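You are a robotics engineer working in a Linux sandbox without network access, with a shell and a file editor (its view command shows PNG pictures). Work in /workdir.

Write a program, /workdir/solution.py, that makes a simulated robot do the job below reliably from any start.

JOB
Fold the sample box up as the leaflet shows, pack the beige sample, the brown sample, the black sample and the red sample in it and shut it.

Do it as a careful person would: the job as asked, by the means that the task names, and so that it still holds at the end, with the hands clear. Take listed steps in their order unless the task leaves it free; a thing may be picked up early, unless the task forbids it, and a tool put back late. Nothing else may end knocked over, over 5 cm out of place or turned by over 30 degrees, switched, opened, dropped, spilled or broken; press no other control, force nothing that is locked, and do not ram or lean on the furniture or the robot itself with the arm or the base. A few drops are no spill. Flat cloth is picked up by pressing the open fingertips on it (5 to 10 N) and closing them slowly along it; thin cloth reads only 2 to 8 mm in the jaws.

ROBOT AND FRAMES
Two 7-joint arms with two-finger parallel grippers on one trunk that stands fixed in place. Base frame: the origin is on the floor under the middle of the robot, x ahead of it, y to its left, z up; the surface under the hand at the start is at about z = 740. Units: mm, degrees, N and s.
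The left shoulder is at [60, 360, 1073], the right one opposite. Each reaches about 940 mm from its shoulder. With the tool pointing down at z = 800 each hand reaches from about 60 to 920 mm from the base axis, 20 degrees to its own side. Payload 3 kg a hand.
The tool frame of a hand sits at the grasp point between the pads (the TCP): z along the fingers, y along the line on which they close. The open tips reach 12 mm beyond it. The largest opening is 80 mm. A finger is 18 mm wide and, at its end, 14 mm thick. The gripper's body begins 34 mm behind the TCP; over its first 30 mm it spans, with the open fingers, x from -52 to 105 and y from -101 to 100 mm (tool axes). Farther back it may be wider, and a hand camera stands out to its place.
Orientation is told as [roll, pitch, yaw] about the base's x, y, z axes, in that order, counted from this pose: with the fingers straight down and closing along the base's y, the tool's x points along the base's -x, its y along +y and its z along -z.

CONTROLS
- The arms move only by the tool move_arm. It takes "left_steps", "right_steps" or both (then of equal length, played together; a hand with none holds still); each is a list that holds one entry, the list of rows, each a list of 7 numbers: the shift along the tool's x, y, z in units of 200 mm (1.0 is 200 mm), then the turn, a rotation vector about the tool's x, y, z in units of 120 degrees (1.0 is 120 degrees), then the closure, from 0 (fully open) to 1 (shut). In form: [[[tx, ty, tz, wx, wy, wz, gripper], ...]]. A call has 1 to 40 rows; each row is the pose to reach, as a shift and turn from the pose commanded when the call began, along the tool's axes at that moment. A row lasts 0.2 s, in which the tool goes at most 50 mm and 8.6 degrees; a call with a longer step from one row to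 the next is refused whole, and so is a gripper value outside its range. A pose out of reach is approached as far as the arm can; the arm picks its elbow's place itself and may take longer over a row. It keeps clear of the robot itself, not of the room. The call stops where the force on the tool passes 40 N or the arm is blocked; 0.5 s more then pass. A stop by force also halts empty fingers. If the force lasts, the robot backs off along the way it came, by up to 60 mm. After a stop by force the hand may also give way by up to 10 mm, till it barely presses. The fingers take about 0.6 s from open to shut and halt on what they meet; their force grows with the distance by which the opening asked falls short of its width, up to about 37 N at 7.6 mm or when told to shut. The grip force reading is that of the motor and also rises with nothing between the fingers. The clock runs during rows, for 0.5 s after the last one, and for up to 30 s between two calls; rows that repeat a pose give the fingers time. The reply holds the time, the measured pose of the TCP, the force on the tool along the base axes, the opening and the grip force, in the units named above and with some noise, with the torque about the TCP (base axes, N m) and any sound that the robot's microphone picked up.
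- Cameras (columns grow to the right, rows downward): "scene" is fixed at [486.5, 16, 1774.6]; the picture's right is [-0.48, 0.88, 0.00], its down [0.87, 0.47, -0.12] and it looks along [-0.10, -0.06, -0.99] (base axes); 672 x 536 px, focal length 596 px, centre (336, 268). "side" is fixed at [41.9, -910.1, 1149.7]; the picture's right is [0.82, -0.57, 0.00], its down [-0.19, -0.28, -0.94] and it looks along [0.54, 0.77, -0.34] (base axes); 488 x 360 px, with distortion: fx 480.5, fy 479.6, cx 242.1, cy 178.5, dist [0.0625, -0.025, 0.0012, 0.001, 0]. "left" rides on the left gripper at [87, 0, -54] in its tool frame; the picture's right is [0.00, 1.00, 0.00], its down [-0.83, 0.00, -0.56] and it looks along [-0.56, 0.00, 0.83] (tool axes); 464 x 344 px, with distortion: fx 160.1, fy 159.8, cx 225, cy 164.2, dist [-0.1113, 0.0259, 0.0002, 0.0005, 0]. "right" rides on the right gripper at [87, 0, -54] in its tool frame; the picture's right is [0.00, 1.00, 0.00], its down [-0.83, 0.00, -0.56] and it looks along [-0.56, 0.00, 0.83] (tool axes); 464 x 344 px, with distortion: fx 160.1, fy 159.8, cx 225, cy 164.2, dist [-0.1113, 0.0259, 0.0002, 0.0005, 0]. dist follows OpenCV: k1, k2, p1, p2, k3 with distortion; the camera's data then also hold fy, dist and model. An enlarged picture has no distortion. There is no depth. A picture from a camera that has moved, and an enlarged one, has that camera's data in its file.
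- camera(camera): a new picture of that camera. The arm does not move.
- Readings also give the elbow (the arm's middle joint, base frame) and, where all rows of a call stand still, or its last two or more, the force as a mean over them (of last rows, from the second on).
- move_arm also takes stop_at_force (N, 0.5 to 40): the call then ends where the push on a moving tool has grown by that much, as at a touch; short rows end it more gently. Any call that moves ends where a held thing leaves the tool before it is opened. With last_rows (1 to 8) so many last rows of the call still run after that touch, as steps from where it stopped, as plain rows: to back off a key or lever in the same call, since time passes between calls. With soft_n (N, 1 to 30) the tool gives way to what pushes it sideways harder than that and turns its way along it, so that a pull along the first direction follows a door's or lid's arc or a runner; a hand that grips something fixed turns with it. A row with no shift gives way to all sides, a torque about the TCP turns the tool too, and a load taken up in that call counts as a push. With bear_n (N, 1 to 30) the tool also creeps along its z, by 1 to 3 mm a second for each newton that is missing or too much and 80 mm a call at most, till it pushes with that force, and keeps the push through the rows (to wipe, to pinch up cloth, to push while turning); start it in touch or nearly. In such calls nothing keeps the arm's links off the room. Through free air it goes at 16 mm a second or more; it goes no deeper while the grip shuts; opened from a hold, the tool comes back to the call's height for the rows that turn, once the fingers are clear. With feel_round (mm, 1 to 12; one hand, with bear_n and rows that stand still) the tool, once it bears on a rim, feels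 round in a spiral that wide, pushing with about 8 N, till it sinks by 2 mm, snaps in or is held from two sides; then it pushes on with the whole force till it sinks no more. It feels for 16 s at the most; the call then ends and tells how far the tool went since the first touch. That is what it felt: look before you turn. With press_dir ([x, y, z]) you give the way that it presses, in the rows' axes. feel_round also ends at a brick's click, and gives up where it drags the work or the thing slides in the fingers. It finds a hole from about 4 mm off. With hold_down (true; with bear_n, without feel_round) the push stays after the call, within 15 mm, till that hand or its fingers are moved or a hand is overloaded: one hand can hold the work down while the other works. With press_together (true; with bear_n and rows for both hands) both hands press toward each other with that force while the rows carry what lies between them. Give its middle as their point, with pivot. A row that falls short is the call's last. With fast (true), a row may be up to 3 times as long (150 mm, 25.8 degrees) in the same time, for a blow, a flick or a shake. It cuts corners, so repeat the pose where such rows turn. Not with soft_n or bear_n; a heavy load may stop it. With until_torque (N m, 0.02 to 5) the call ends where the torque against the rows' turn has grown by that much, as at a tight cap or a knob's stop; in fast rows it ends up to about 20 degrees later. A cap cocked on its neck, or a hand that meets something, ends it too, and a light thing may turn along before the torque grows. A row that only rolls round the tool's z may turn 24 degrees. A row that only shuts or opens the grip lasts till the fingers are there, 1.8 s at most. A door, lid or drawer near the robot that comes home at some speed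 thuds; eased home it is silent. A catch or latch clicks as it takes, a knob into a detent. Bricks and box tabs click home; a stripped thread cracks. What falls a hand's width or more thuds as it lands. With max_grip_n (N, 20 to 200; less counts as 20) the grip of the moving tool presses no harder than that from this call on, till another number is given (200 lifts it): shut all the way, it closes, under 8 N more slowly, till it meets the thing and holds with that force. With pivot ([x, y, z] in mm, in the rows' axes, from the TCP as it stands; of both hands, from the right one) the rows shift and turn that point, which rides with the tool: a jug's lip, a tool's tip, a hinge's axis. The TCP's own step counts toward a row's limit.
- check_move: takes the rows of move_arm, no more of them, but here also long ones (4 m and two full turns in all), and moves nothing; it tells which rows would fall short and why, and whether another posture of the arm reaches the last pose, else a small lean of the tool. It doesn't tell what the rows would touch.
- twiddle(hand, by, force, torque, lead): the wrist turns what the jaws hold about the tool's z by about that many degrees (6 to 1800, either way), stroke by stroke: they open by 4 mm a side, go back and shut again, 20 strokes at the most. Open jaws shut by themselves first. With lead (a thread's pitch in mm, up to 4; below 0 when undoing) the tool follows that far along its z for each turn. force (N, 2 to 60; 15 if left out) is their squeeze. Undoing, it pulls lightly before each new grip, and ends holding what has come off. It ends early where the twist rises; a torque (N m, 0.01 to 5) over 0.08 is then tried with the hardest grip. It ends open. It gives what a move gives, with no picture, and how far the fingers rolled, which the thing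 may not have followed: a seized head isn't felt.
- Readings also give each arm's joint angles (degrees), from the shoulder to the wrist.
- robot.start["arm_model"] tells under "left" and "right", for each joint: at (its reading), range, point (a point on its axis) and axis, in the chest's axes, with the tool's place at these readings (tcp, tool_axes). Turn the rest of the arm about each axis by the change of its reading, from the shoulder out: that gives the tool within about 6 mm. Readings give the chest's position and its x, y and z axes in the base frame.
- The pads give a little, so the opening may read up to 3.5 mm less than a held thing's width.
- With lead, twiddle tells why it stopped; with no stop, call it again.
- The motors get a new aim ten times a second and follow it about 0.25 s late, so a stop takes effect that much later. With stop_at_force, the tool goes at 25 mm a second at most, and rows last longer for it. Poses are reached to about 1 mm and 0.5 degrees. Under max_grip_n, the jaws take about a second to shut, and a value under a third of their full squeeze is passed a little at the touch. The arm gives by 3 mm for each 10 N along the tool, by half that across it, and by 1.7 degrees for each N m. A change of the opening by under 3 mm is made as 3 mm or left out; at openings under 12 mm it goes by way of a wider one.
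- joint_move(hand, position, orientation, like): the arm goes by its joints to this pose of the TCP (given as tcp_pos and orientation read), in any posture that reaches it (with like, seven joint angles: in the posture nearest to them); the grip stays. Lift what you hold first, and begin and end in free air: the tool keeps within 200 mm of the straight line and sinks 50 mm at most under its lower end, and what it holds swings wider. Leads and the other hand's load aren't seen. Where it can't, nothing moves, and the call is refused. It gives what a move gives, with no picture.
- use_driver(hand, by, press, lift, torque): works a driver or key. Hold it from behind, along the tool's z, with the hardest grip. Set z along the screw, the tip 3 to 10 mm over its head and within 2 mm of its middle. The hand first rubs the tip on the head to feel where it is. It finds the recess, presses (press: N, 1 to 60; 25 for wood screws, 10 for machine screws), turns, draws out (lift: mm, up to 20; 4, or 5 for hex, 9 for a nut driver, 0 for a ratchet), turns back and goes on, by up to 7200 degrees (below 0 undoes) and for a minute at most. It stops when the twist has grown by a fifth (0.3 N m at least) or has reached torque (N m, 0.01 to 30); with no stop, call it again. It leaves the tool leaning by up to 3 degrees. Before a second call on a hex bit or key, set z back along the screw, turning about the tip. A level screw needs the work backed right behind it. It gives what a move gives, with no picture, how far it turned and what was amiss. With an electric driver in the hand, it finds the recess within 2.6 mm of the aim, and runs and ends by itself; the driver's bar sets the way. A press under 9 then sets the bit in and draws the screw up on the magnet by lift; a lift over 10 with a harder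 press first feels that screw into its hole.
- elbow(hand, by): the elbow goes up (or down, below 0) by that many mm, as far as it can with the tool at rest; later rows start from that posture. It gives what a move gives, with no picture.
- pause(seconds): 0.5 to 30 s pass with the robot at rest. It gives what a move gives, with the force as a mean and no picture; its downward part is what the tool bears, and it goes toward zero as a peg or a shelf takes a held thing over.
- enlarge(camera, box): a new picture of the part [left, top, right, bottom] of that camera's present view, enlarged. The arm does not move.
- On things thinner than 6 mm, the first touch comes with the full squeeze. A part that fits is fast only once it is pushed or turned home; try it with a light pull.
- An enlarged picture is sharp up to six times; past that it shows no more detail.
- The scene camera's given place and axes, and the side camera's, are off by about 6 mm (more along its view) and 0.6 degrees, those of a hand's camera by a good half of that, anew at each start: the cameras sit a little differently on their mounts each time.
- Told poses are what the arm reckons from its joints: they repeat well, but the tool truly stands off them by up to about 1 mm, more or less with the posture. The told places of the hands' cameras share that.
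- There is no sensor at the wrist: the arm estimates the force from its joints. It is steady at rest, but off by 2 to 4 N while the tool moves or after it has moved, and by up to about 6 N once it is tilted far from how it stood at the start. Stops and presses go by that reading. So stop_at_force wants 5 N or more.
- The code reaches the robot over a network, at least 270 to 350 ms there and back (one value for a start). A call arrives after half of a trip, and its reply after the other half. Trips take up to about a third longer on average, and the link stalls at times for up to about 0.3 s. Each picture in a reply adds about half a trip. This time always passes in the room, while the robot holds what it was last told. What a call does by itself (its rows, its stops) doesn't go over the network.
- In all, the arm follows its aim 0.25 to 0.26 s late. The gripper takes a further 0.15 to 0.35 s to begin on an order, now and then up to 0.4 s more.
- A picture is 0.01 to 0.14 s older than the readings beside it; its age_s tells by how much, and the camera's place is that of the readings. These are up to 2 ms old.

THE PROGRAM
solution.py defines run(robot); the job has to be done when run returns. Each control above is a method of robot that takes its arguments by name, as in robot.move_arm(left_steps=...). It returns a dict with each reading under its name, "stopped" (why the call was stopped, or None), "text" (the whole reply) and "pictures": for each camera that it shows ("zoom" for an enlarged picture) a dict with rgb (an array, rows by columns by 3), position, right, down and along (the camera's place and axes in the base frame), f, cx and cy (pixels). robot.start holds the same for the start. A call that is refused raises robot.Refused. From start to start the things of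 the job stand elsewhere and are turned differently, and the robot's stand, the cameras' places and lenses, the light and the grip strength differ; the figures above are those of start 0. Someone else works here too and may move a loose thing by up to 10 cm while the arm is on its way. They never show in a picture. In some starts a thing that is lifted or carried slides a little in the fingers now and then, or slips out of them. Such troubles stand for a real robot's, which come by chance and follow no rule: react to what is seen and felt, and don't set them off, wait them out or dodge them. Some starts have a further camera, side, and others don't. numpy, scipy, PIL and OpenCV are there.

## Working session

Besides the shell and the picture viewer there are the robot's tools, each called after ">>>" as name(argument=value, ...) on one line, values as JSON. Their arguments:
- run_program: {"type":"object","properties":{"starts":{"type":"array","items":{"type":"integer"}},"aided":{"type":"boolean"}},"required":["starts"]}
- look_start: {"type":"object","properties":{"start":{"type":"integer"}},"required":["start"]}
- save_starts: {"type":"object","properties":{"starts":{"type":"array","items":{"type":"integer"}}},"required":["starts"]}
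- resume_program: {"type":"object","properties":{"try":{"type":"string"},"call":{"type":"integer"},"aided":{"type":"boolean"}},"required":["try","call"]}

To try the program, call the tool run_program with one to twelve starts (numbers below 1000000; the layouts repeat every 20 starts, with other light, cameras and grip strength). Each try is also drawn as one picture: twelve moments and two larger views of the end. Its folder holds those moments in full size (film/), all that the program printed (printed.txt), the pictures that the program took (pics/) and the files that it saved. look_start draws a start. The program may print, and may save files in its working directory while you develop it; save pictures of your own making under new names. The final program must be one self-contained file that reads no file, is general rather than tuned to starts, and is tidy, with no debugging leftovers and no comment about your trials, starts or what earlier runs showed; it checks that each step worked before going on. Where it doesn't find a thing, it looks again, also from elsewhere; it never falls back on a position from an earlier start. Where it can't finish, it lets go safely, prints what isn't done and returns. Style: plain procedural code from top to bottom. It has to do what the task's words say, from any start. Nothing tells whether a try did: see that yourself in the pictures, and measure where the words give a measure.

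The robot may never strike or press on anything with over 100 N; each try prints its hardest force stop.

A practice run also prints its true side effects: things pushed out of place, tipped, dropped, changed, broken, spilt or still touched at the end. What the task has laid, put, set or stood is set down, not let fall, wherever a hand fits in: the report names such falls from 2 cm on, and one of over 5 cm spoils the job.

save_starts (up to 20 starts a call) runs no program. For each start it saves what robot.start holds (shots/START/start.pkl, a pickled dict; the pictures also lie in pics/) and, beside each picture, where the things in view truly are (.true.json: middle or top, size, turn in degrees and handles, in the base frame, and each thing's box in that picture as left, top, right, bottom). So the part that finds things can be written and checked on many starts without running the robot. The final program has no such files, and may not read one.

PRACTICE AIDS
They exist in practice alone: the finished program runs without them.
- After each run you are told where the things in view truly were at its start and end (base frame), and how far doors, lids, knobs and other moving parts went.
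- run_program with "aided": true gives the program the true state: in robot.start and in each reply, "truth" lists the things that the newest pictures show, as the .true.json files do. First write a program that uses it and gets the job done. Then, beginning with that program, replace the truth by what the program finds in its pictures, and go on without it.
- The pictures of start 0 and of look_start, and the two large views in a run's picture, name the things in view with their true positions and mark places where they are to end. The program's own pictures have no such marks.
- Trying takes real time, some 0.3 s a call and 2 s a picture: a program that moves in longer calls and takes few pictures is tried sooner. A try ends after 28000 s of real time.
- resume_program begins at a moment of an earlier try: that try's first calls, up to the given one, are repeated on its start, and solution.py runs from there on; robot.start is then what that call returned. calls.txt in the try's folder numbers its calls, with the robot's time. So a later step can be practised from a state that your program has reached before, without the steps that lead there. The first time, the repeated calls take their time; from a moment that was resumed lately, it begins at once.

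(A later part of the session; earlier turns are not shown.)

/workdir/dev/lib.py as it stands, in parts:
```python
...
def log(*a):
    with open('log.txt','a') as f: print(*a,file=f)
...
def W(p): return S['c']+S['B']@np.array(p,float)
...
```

View /tmp/v.png

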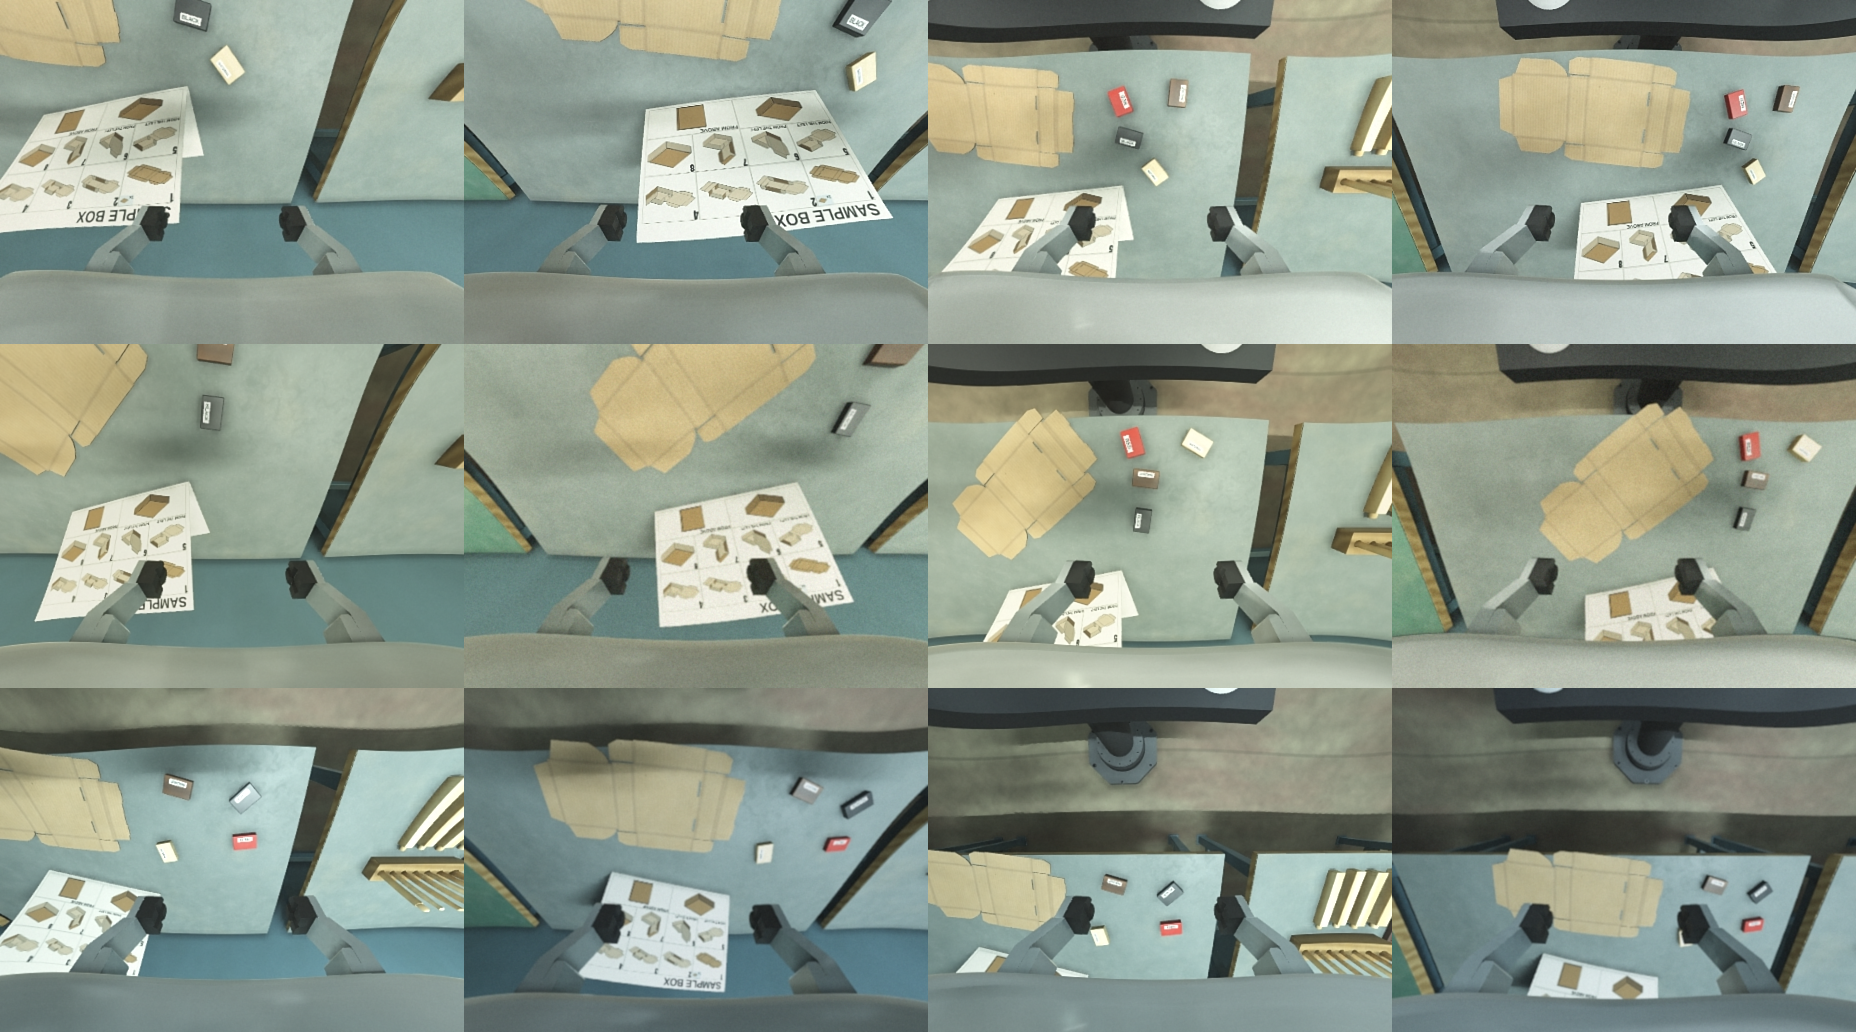

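View /workdir/runs/044_start18/film.png

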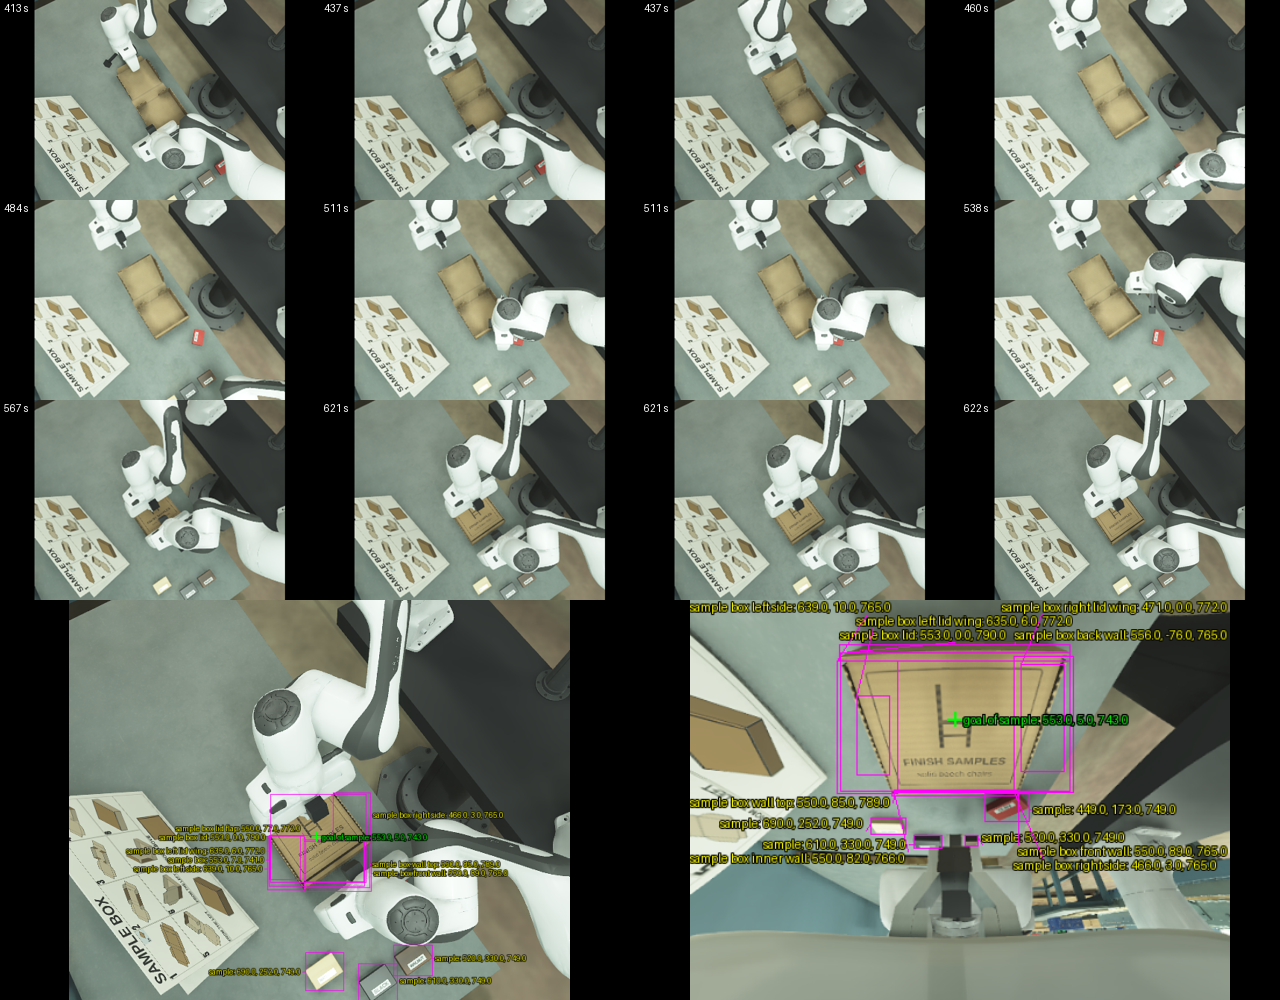

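```bash
cd /workdir && python3 - <<'E'
import json,glob,numpy as np
for i in range(20):
    T=[]
    for f in glob.glob(f'shots/{i}/pics/*.true.json'):
        for t in json.load(open(f))['things']:
            if t['name'] in('sample','leaflet','sample box') and not any(t['centre']==u['centre'] for u in T): T.append(t)
    b=[t for t in T if t['name']=='sample box'][0]; l=[t for t in T if t['name']=='leaflet']
    s=f"{i:2d} box {b['centre'][:2]} {(b['yaw'])%360-180:.0f} "
    if l:
        l=l[0]; a=np.radians(l['yaw']); d=np.array([np.cos(a),np.sin(a)]); n=np.array([-d[1],d[0]]); c=np.array(l['centre'][:2])-96.5*n
        s+=f"foot {np.round(c+210*d)}..{np.round(c-210*d)} "
    s+=' '.join(f"({t['centre'][0]:.0f},{t['centre'][1]:.0f}|{np.hypot(t['centre'][0]-60,t['centre'][1]-360):.0f})" for t in T if t['name']=='sample')
    print(s.replace('.0','').replace('. ',' '))
E
ls runs/00[2-9]*/ runs/01[0-1]*/ | grep -v '^$' | tr '\n' ' ' | cut -c1-1500
```

```text
 0 box [405, -167] 11 foot [ 602 -569.]..[ 661 -153.] (653,170|623) (431,160|421) (575,78|587) (629,-69|713)
 1 box [358, -285] 3 foot [ 638 -391.]..[638  29.] (443,-17|537) (361,87|406) (345,220|318) (609,140|591)
 2 box [542, -235] -1 (728,211|684) (499,140|491) (535,24|582) (801,21|815)
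 3 box [562, -94] 25 foot [ 811 -348.]..[717  61.] (462,308|405) (385,152|386) (603,279|549) (502,170|481)
 4 box [608, -133] 11 foot [ 793 -389.]..[727  26.] (411,203|385) (406,-32|523) (525,257|476) (546,141|533)
 5 box [388, -197] -6 foot [ 636 -304.]..[585 113.] (542,206|506) (336,262|293) (448,137|448) (356,118|382)
 6 box [465, -190] -13 (649,236|602) (547,210|510) (480,102|493) (355,128|375)
 7 box [410, -145] -12 (483,99|497) (392,235|355) (588,62|606) (612,271|559)
 8 box [550, -262] 18 foot [ 727 -419.]..[691  -0.] (358,60|423) (400,184|383) (514,247|468) (602,67|616)
 9 box [447, -175] -29 foot [ 659 -218.]..[732 196.] (339,335|280) (494,144|485) (498,252|451) (353,159|355)
10 box [433, -218] -18 (584,112|580) (447,320|389) (462,149|454) (339,40|425)
11 box [454, -85] 2 foot [ 739 -353.]..[688  64.] (551,307|494) (514,168|493) (594,212|554) (687,142|664)
12 box [433, -136] 39 foot [ 812 -305.]..[711 102.] (347,308|292) (435,181|416) (547,171|522) (347,150|356)
13 box [531, -254] 3 (401,0|496) (296,-169|579) (512,185|485) (522,97|532)
14 box [477, -167] 8 (431,154|424) (498,349|438) (571,116|566) (577,233|532)
15 box [568, -189] -26 (656,59|668) (576,125|567) (699,187|662) (754,88|745)
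16 box [447, -182] -24 foot [ 725 -444.]..[740 -24.] (580,124|571) (417,94|445) (496,151|484) (647,-9|693)
17 box [467, -171] -21 (358,53|428) (510,329|451) (441,157|432) (583,243|536)
18 box [500, -123] -14 (681,218|637) (537,168|514) (688,109|676) (444,159|433)
19 box [660, -255] -7 (799,26|811) (615,87|619) (643,247|594) (765,253|713)
runs/002_start12/: all.png blank.png calls.txt film film.png pics printed.txt scene.png solution.py z0.png z1.png z2.png z3.png z4.png z5.png z6.png z7.png runs/003_start5/: all.png b0.png b1.png b2.png b3.png b4.png b5.png b6.png b7.png b8.png blank.png calls.txt film film.png pics printed.txt scene.png solution.py z.pkl z0.png z1.png z2.png z3.png z4.png z5.png z6.png z7.png z8.png runs/004_start0/: a0z.png a1z.png calls.txt film film.png pics printed.txt solution.py runs/005_start0/: a0z.png a1z.png aw.png b0z.png b1z.png bw.png calls.txt film film.png pics printed.txt solution.py z.pkl runs/006_start17/: calls.txt film film.png pics printed.txt solution.py v008_edge.png v013_45.png runs/007_start17/: calls.txt film film.png pics printed.txt solution.py v013_45.png v017_90.png v025_rel.png runs/008_start17/: calls.txt film film.png log.txt pics printed.txt solution.py v009_edge.png v018_60.png runs/009_start17/: calls.txt film film.png log.txt pics printed.txt solution.py v011_60.png v022_end.png runs/010_start17/: calls.txt film film.png log.txt pics printed.txt solution.py v015_end.png runs/011_start17/: calls.txt film film.png log.txt printed.txt solution.py 
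```

```bash
cd /workdir && cat dev/ov.py; python3 -c "
from PIL import Image
import pickle
print(Image.open('runs/003_start5/blank.png').size)
z=pickle.load(open('runs/003_start5/z.pkl','rb')); print(type(z),len(z)); 
for a in z[:12]:
    print({k:(v.shape if k=='rgb' else v) for k,v in a.items()} if isinstance(a,dict) else type(a))
"; cat runs/003_start5/solution.py
```

```text
import pickle, numpy as np, cv2, sys
sys.path.insert(0,'dev')
from model import *
def proj(p,X):
    d=X-p['position']; z=d@p['along']; x=d@p['right']/z; y=d@p['down']/z
    if 'dist' in p:
        k1,k2,p1,p2,k3=p['dist']; r=x*x+y*y; f=1+k1*r+k2*r*r
        x,y=x*f+2*p1*x*y+p2*(r+2*x*x), y*f+p1*(r+2*y*y)+2*p2*x*y
    return p['cx']+p['f']*x, p['cy']+p.get('fy',p['f'])*y,z
T=[]
for i,c in ((0,'scene'),(17,'scene'),(9,'scene'),(0,'side'),(17,'side'),(10,'side')):
    d=pickle.load(open(f'shots/{i}/start.pkl','rb')); p=d['pictures'][c]
    k=640/p['rgb'].shape[1]; im=cv2.resize(p['rgb'][...,::-1],None,fx=k,fy=k); m=np.zeros(im.shape[:2],'u1')
    for h in ('left','right'):
        S=spheres(h,d[h+'_joint angles']); u,v,z=proj(p,S[:,:3])
        for a,b,zz,r in zip(u,v,z,S[:,3]):
            if zz>100: cv2.circle(m,(int(a*k),int(b*k)),int(r*p['f']/zz*k),255,-1)
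    cs,_=cv2.findContours(m,cv2.RETR_LIST,1); cv2.drawContours(im,cs,-1,(0,0,255),1)
    o=np.zeros((520,640,3),'u1'); o[:min(520,im.shape[0])]=im[:520]; T.append(o)
cv2.imwrite('/tmp/v.png',np.vstack([np.hstack(T[:3]),np.hstack(T[3:])]))
(672, 536)
<class 'dict'> 20
import numpy as np, pickle
from PIL import Image
from scipy.spatial.transform import Rotation as Rot
def run(robot):
    out={}
    def sv(r,n): 
        Image.fromarray(r['pictures']['zoom']['rgb']).save(n+'.png'); out[n]=r['pictures']['zoom']
    r=robot.joint_move(hand='right',position=[300,-700,1100],orientation=[0,0,0])
    r=robot.camera(camera='scene'); Image.fromarray(r['pictures']['scene']['rgb']).save('scene.png')
    print(r.get('truth'))
    sv(robot.enlarge(camera='scene',box=[110,0,390,210]),'all')
    k=0
    for y in (0,60,120):
        for x in (120,200,280):
            sv(robot.enlarge(camera='scene',box=[x,y,x+112,y+90]),f'z{k}'); k+=1
    sv(robot.enlarge(camera='scene',box=[270,110,560,330]),'blank')
    k=0
    for y in (120,175,230):
        for x in (280,370,450):
            sv(robot.enlarge(camera='scene',box=[x,y,x+112,y+90]),f'b{k}'); k+=1
    pickle.dump(out,open('z.pkl','wb'))Traceback (most recent call last):
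  File "<string>", line 6, in <module>
    for a in z[:12]:
             ~^^^^^
KeyError: slice(None, 12, None)
```

View /workdir/runs/003_start5/blank.png

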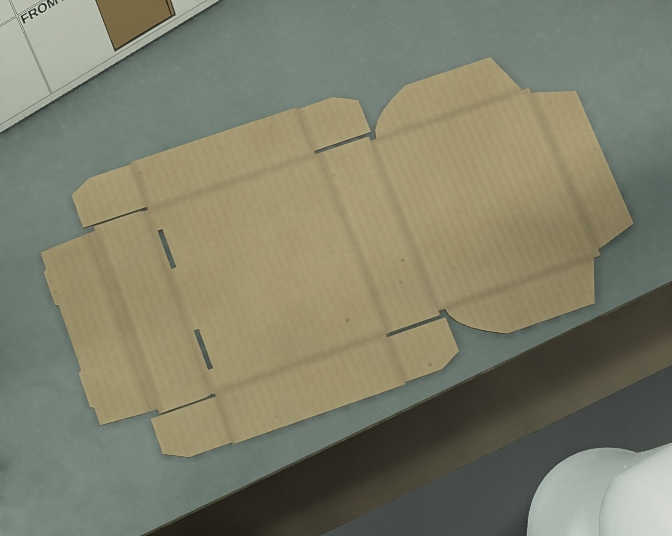

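```bash
cd /workdir && cat > /tmp/o.py <<'E'
import pickle,numpy as np,cv2,sys
from scipy.optimize import least_squares
from scipy.ndimage import map_coordinates
z=pickle.load(open('runs/003_start5/z.pkl','rb')); p=z['blank']
def px(P,pose):
    a=np.radians(pose[2]); s=1+pose[3]; X=np.stack([pose[0]+s*(P[...,0]*np.cos(a)-P[...,1]*np.sin(a)),pose[1]+s*(P[...,0]*np.sin(a)+P[...,1]*np.cos(a)),np.full(P.shape[:-1],742.6)],-1)
    d=X-p['position']; zz=d@p['along']; return p['cx']+p['f']*(d@p['right'])/zz,p['cy']+p['f']*(d@p['down'])/zz
w=np.log((p['rgb'][...,0]+3.)/(p['rgb'][...,2]+3.))
pose=np.array([388,-197,-6,0.])
def edge(P,n,pose,r=12):
    t=np.arange(-r,r,0.1); u,v=px(np.array(P,float)+t[:,None]*np.array(n),pose); a=map_coordinates(w,[v,u],order=1); m=(a[:15].mean()+a[-15:].mean())/2
    return t[np.argmin(np.abs(np.cumsum(a-m)-np.cumsum(a-m).max()))]
K=[((s*133.5,y),(s,0)) for s in(1,-1) for y in(-60,0,60)]+[((s*119.8,y),(s,0)) for s in(1,-1) for y in(-190,-240)]+[((x,-320),(0,-1)) for x in(-50,0,50)]+[((x,184),(0,1)) for x in(-45,45)]
for k in range(4):
    e=np.array([edge(P,n,pose) for P,n in K]); A=np.array([[n[0],n[1],np.radians(1)*(-P[1]*n[0]+P[0]*n[1]),P[0]*n[0]+P[1]*n[1]] for P,n in K])
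    d=np.linalg.lstsq(A,e,rcond=None)[0]; a=np.radians(pose[2]); pose+=[d[0]*np.cos(a)-d[1]*np.sin(a),d[0]*np.sin(a)+d[1]*np.cos(a),d[2],d[3]]
print(pose,np.round(e,1))
Y,X=np.meshgrid(np.arange(-330,195,1/3.),np.arange(-140,140,1/3.)); u,v=px(np.stack([X,Y],-1),pose)
im=cv2.remap(p['rgb'],u.astype('f4'),v.astype('f4'),cv2.INTER_CUBIC); W=cv2.remap(w.astype('f4'),u.astype('f4'),v.astype('f4'),cv2.INTER_LINEAR)
m=(cv2.GaussianBlur(W,(0,0),1.5)>(np.median(W[300:500,400:900])+np.median(W[:20,:100]))/2).astype('u1')
c=max(cv2.findContours(m,0,1)[0],key=len); c=cv2.approxPolyDP(c,2.5,True)[:,0]
P=np.c_[c[:,1]/3-140,c[:,0]/3-330]; print([tuple(map(float,q)) for q in np.round(P,1)])
cv2.polylines(im,[c],True,(255,0,0),1); cv2.imwrite('/tmp/v.png',im[...,::-1])
E
python3 /tmp/o.py
```

```text
[ 3.85798264e+02 -1.94452219e+02 -5.75623448e+00  6.28232287e-03] [-0.   0.1  0.1 -0.   0.1  0.1  1.1  1.   1.2  1.1 -0.1 -0.4 -0.7 -0.6
 -0.5]
[(-63.7, -318.3), (63.7, -317.7), (66.7, -311.7), (74.7, -282.7), (76.0, -280.7), (81.0, -278.3), (82.3, -273.0), (119.0, -257.0), (119.0, -176.7), (112.0, -162.7), (101.7, -147.7), (93.7, -140.0), (83.3, -136.0), (81.0, -131.3), (85.0, -126.3), (85.0, -82.0), (87.7, -78.7), (91.3, -80.7), (90.7, -122.0), (92.0, -130.3), (120.7, -130.0), (130.0, -111.0), (129.7, -79.7), (131.7, -76.7), (132.0, 77.0), (130.0, 80.7), (130.0, 118.3), (120.0, 136.7), (92.0, 136.7), (90.7, 134.0), (91.3, 130.0), (89.7, 130.3), (88.3, 125.7), (88.0, 90.7), (89.3, 85.3), (90.7, 85.7), (91.3, 84.0), (90.7, 81.0), (85.7, 81.0), (87.0, 88.7), (87.0, 127.0), (82.7, 130.7), (80.0, 177.7), (78.3, 179.0), (66.3, 179.0), (61.7, 182.0), (34.0, 182.0), (29.0, 178.7), (-23.7, 178.3), (-29.0, 178.7), (-33.3, 181.7), (-61.0, 181.7), (-65.0, 178.7), (-78.7, 178.3), (-82.0, 131.0), (-86.3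, 127.0), (-85.3, 80.7), (-90.0, 78.7), (-91.0, 80.0), (-91.3, 136.3), (-120.3, 136.0), (-129.7, 117.0), (-129.7, 80.3), (-131.3, 78.3), (-131.7, -76.7), (-129.7, -83.7), (-129.7, -111.7), (-119.7, -131.0), (-91.7, -131.0), (-90.7, -124.3), (-91.3, -84.0), (-90.7, -79.7), (-88.3, -79.0), (-85.0, -81.3), (-84.3, -83.3), (-84.3, -125.3), (-81.3, -132.3), (-83.3, -136.7), (-91.3, -139.0), (-102.3, -149.3), (-111.3, -162.3), (-119.0, -177.3), (-119.0, -257.7), (-117.7, -259.3), (-82.7, -273.7), (-81.3, -279.7), (-76.3, -281.7), (-74.7, -283.7)]
```

View /tmp/v.png

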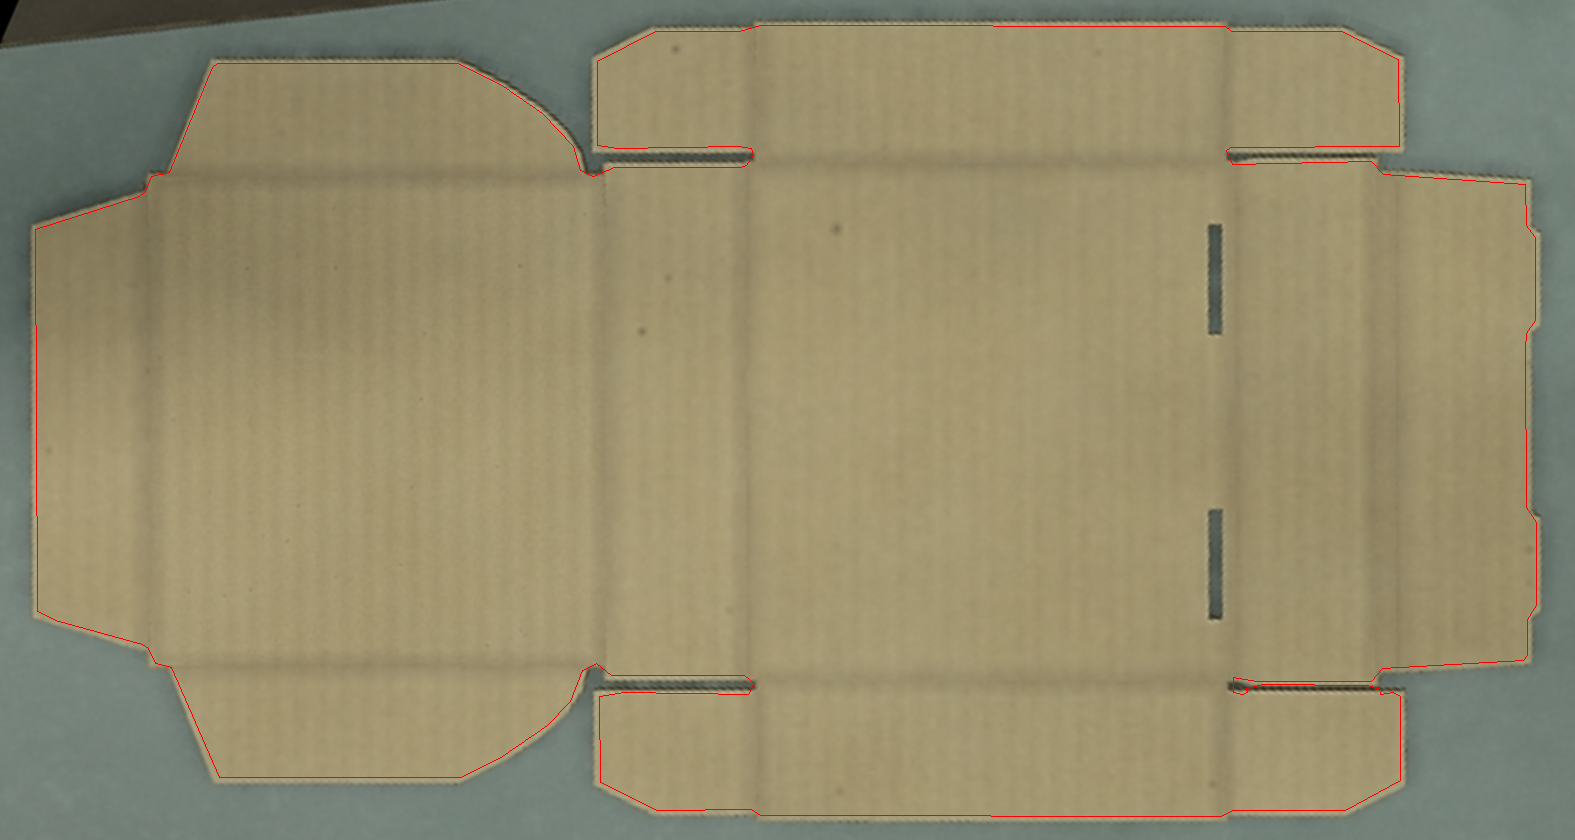

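```bash
cd /workdir
cat > /tmp/st.py <<'E'
import pickle,json,glob,numpy as np,cv2,sys
sys.path.insert(0,'dev')
def proj(p,X):
    d=X-p['position']; z=d@p['along']; x=d@p['right']/z; y=d@p['down']/z
    k1,k2,p1,p2,k3=p['dist']; r=x*x+y*y; f=1+k1*r+k2*r*r
    x,y=x*f+2*p1*x*y+p2*(r+2*x*x), y*f+p1*(r+2*y*y)+2*p2*x*y
    return p['cx']+p['f']*x, p['cy']+p.get('fy',p['f'])*y
np.set_printoptions(precision=2,suppress=True,linewidth=200)
for i in range(20):
    d=pickle.load(open(f'shots/{i}/start.pkl','rb')); T=[t for f in glob.glob(f'shots/{i}/pics/*.true.json') for t in json.load(open(f))['things']]
    b=[t for t in T if t['name']=='sample box'][0]; a=np.radians(b['yaw']-180); Rz=np.array([[np.cos(a),-np.sin(a),0],[np.sin(a),np.cos(a),0],[0,0,1]])
    s=f'{i:2d}'
    for h in('left','right'):
        p=d['pictures'][h]
        def col(P):
            u,v=proj(p,np.array(P)@Rz.T+b['centre']); k=(u>2)&(u<460)&(v>2)&(v<195)
            return np.median(p['rgb'][v[k].astype(int),u[k].astype(int)],0) if k.sum()>10 else np.full(3,np.nan)
        c=col([(x,y,0) for x in range(-70,71,10) for y in range(-270,170,10)]); t=col([(x,y,0) for x in(-60,-30,0,30,60,100) for y in list(range(195,230,5))+list(range(-370,-335,5))]+[(145,y,0) for y in range(-250,150,10)])
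        lc,lt=np.log(c+8),np.log(t+8); D=lc-lt
        s+=f" | {h[0]} card{c.round()} tab{t.round()} warm {D[0]-D[2]:.2f} RG {D[0]-D[1]:.2f} f{p['f']:.0f} {p['rgb'].shape[1]} k{p['dist'][0]:.2f}"
    print(s.replace('. ',' ').replace('.]',']'))
E
python3 /tmp/st.py
```

```text
 0 | l card[211 202 157] tab[146 168 164] warm 0.39 RG 0.18 f160 464 k-0.11 | r card[155 149 120] tab[109 124 125] warm 0.37 RG 0.16 f160 464 k-0.11
 1 | l card[nan nan nan] tab[122 135 122] warm nan RG nan f160 464 k-0.11 | r card[184 166 121] tab[127 137 126] warm 0.39 RG 0.17 f160 464 k-0.11
 2 | l card[221 210 164] tab[160 184 176] warm 0.38 RG 0.18 f160 464 k-0.11 | r card[207 191 147] tab[150 164 156] warm 0.36 RG 0.17 f160 464 k-0.11
 3 | l card[194 184 150] tab[138 159 156] warm 0.36 RG 0.19 f160 464 k-0.11 | r card[211 202 165] tab[155 178 176] warm 0.36 RG 0.18 f160 464 k-0.11
 4 | l card[203 198 160] tab[142 167 165] warm 0.37 RG 0.18 f160 464 k-0.11 | r card[194 180 138] tab[141 159 149] warm 0.38 RG 0.19 f160 464 k-0.11
 5 | l card[211 194 146] tab[154 170 157] warm 0.37 RG 0.17 f160 464 k-0.11 | r card[216 201 157] tab[160 178 170] warm 0.36 RG 0.17 f160 464 k-0.11
 6 | l card[186 172 129] tab[132 148 137] warm 0.38 RG 0.18 f160 464 k-0.11 | r card[200 190 148] tab[140 160 154] warm 0.37 RG 0.17 f160 464 k-0.11
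 7 | l card[160 154 117] tab[108 126 118] warm 0.37 RG 0.18 f160 464 k-0.11 | r card[190 174 130] tab[130 144 132] warm 0.37 RG 0.17 f160 464 k-0.11
 8 | l card[192 194 161] tab[140 166 167] warm 0.34 RG 0.15 f160 464 k-0.11 | r card[247 224 174] tab[182 195 182] warm 0.34 RG 0.16 f160 464 k-0.11
 9 | l card[215 200 150] tab[152 172 156] warm 0.37 RG 0.19 f160 464 k-0.11 | r card[230 216 159] tab[170 190 170] warm 0.36 RG 0.17 f160 464 k-0.11
10 | l card[176 165 127] tab[126 144 137] warm 0.39 RG 0.19 f160 464 k-0.11 | r card[185 175 134] tab[138 155 146] warm 0.36 RG 0.16 f160 464 k-0.11
11 | l card[190 180 137] tab[134 154 142] warm 0.37 RG 0.19 f160 464 k-0.11 | r card[200 183 138] tab[128 140 128] warm 0.36 RG 0.17 f160 464 k-0.11
12 | l card[205 188 138] tab[154 169 149] warm 0.35 RG 0.17 f160 464 k-0.11 | r card[201 183 134] tab[156 170 153] warm 0.37 RG 0.17 f160 464 k-0.11
13 | l card[179 181 140] tab[119 146 139] warm 0.38 RG 0.18 f160 464 k-0.11 | r card[215 200 150] tab[151 171 156] warm 0.38 RG 0.19 f160 464 k-0.11
14 | l card[205 197 155] tab[141 164 156] warm 0.36 RG 0.18 f160 464 k-0.11 | r card[218 202 158] tab[161 179 170] warm 0.36 RG 0.17 f160 464 k-0.11
15 | l card[207 190 137] tab[156 166 140] warm 0.29 RG 0.14 f160 464 k-0.11 | r card[216 199 145] tab[155 168 146] warm 0.33 RG 0.16 f160 464 k-0.11
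16 | l card[158 153 121] tab[105 123 120] warm 0.38 RG 0.18 f160 464 k-0.11 | r card[203 192 154] tab[133 152 148] warm 0.37 RG 0.18 f160 464 k-0.11
17 | l card[188 175 134] tab[140 159 146] warm 0.36 RG 0.19 f160 464 k-0.11 | r card[207 198 160] tab[159 183 182] warm 0.38 RG 0.18 f160 464 k-0.11
18 | l card[203 194 144] tab[158 181 164] warm 0.36 RG 0.17 f160 464 k-0.11 | r card[183 175 130] tab[136 156 142] warm 0.37 RG 0.17 f160 464 k-0.11
19 | l card[211 205 164] tab[154 183 178] warm 0.39 RG 0.20 f160 464 k-0.11 | r card[187 183 151] tab[135 158 156] warm 0.34 RG 0.17 f160 464 k-0.11
```

```bash
cd /workdir && cat > /tmp/sg.py <<'E'
import pickle,numpy as np,cv2
np.set_printoptions(precision=2,suppress=True,linewidth=200)
rows=[]
def grad(rgb):
    L=cv2.GaussianBlur(np.log(rgb.astype('f4')+8),(0,0),0.9)
    gx=cv2.Sobel(L,-1,1,0)/8; gy=cv2.Sobel(L,-1,0,1)/8
    return L,np.sqrt((gx**2+gy**2).max(2))
for s in (1,3,5,11,12,19):
    D=pickle.load(open(f'runs/045_start{s}/data.pkl','rb')); t=[]; o=f'{s}:'
    for d in D:
        L,g=grad(d[2]['rgb']); C=np.stack([L[...,0]-L[...,2],L[...,0]-L[...,1]],-1)[:200].reshape(-1,2)
        H,ex,ey=np.histogram2d(C[:,0],C[:,1],bins=[np.arange(-.3,.2,.02),np.arange(-.3,.1,.02)]); H=cv2.GaussianBlur(H,(0,0),1); i,j=np.unravel_index(H.argmax(),H.shape)
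        o+=f" {d[1][0]}({ex[i]+.01:.2f},{ey[j]+.01:.2f},{np.median(g[:200])*1000:.0f})"
    print(o)
    for d in D[2:4]+[D[4],D[-1]] if s!=19 else D[0:2]+D[4:6]:
        L,g=grad(d[2]['rgb']); im=d[2]['rgb'].copy(); im[g>max(0.022,3*np.median(g[:200]))]=(255,0,255); t.append(im[:270])
    rows.append(np.hstack(t))
cv2.imwrite('/tmp/v.png',np.vstack(rows)[...,::-1])
E
python3 /tmp/sg.py
```

```text
1: l(-0.01,-0.09,8) r(0.01,-0.07,8) l(-0.01,-0.09,9) r(0.01,-0.07,8) l(-0.01,-0.09,7) l(0.01,-0.09,9) l(-0.01,-0.09,7) l(-0.01,-0.09,8) l(-0.01,-0.09,6) l(0.01,-0.09,7)
3: l(-0.11,-0.13,7) r(-0.11,-0.13,7) l(-0.11,-0.11,9) r(-0.11,-0.11,9) l(-0.11,-0.13,5) l(-0.11,-0.13,4) l(-0.11,-0.13,9) l(-0.11,-0.13,9) l(-0.11,-0.13,5) l(-0.11,-0.13,5) l(-0.11,-0.13,6) l(-0.11,-0.13,7)
5: l(-0.03,-0.09,8) r(-0.07,-0.11,8) l(-0.03,-0.09,9) r(-0.07,-0.11,8) l(-0.03,-0.11,7) l(-0.03,-0.11,6) l(-0.03,-0.11,7) l(-0.03,-0.11,7) l(-0.03,-0.11,7) l(-0.03,-0.11,7)
11: l(-0.05,-0.11,6) r(-0.01,-0.09,11) l(-0.05,-0.11,9) r(-0.01,-0.07,13) l(-0.05,-0.11,7) l(-0.05,-0.11,5) l(-0.05,-0.11,5) l(-0.05,-0.11,5) l(-0.05,-0.11,4) l(-0.05,-0.11,4) l(-0.05,-0.11,5) l(-0.05,-0.11,5)
12: l(0.01,-0.09,6) r(0.03,-0.07,9) l(0.03,-0.07,8) r(0.03,-0.07,11) l(0.01,-0.09,5) l(0.01,-0.09,4) l(0.01,-0.09,6) l(0.03,-0.09,5)
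19: l(-0.13,-0.15,8) r(-0.17,-0.17,9) l(0.11,-0.03,10) r(0.07,-0.05,11) l(-0.13,-0.15,6) l(-0.13,-0.15,4) l(-0.13,-0.15,9) l(-0.13,-0.15,7)
```

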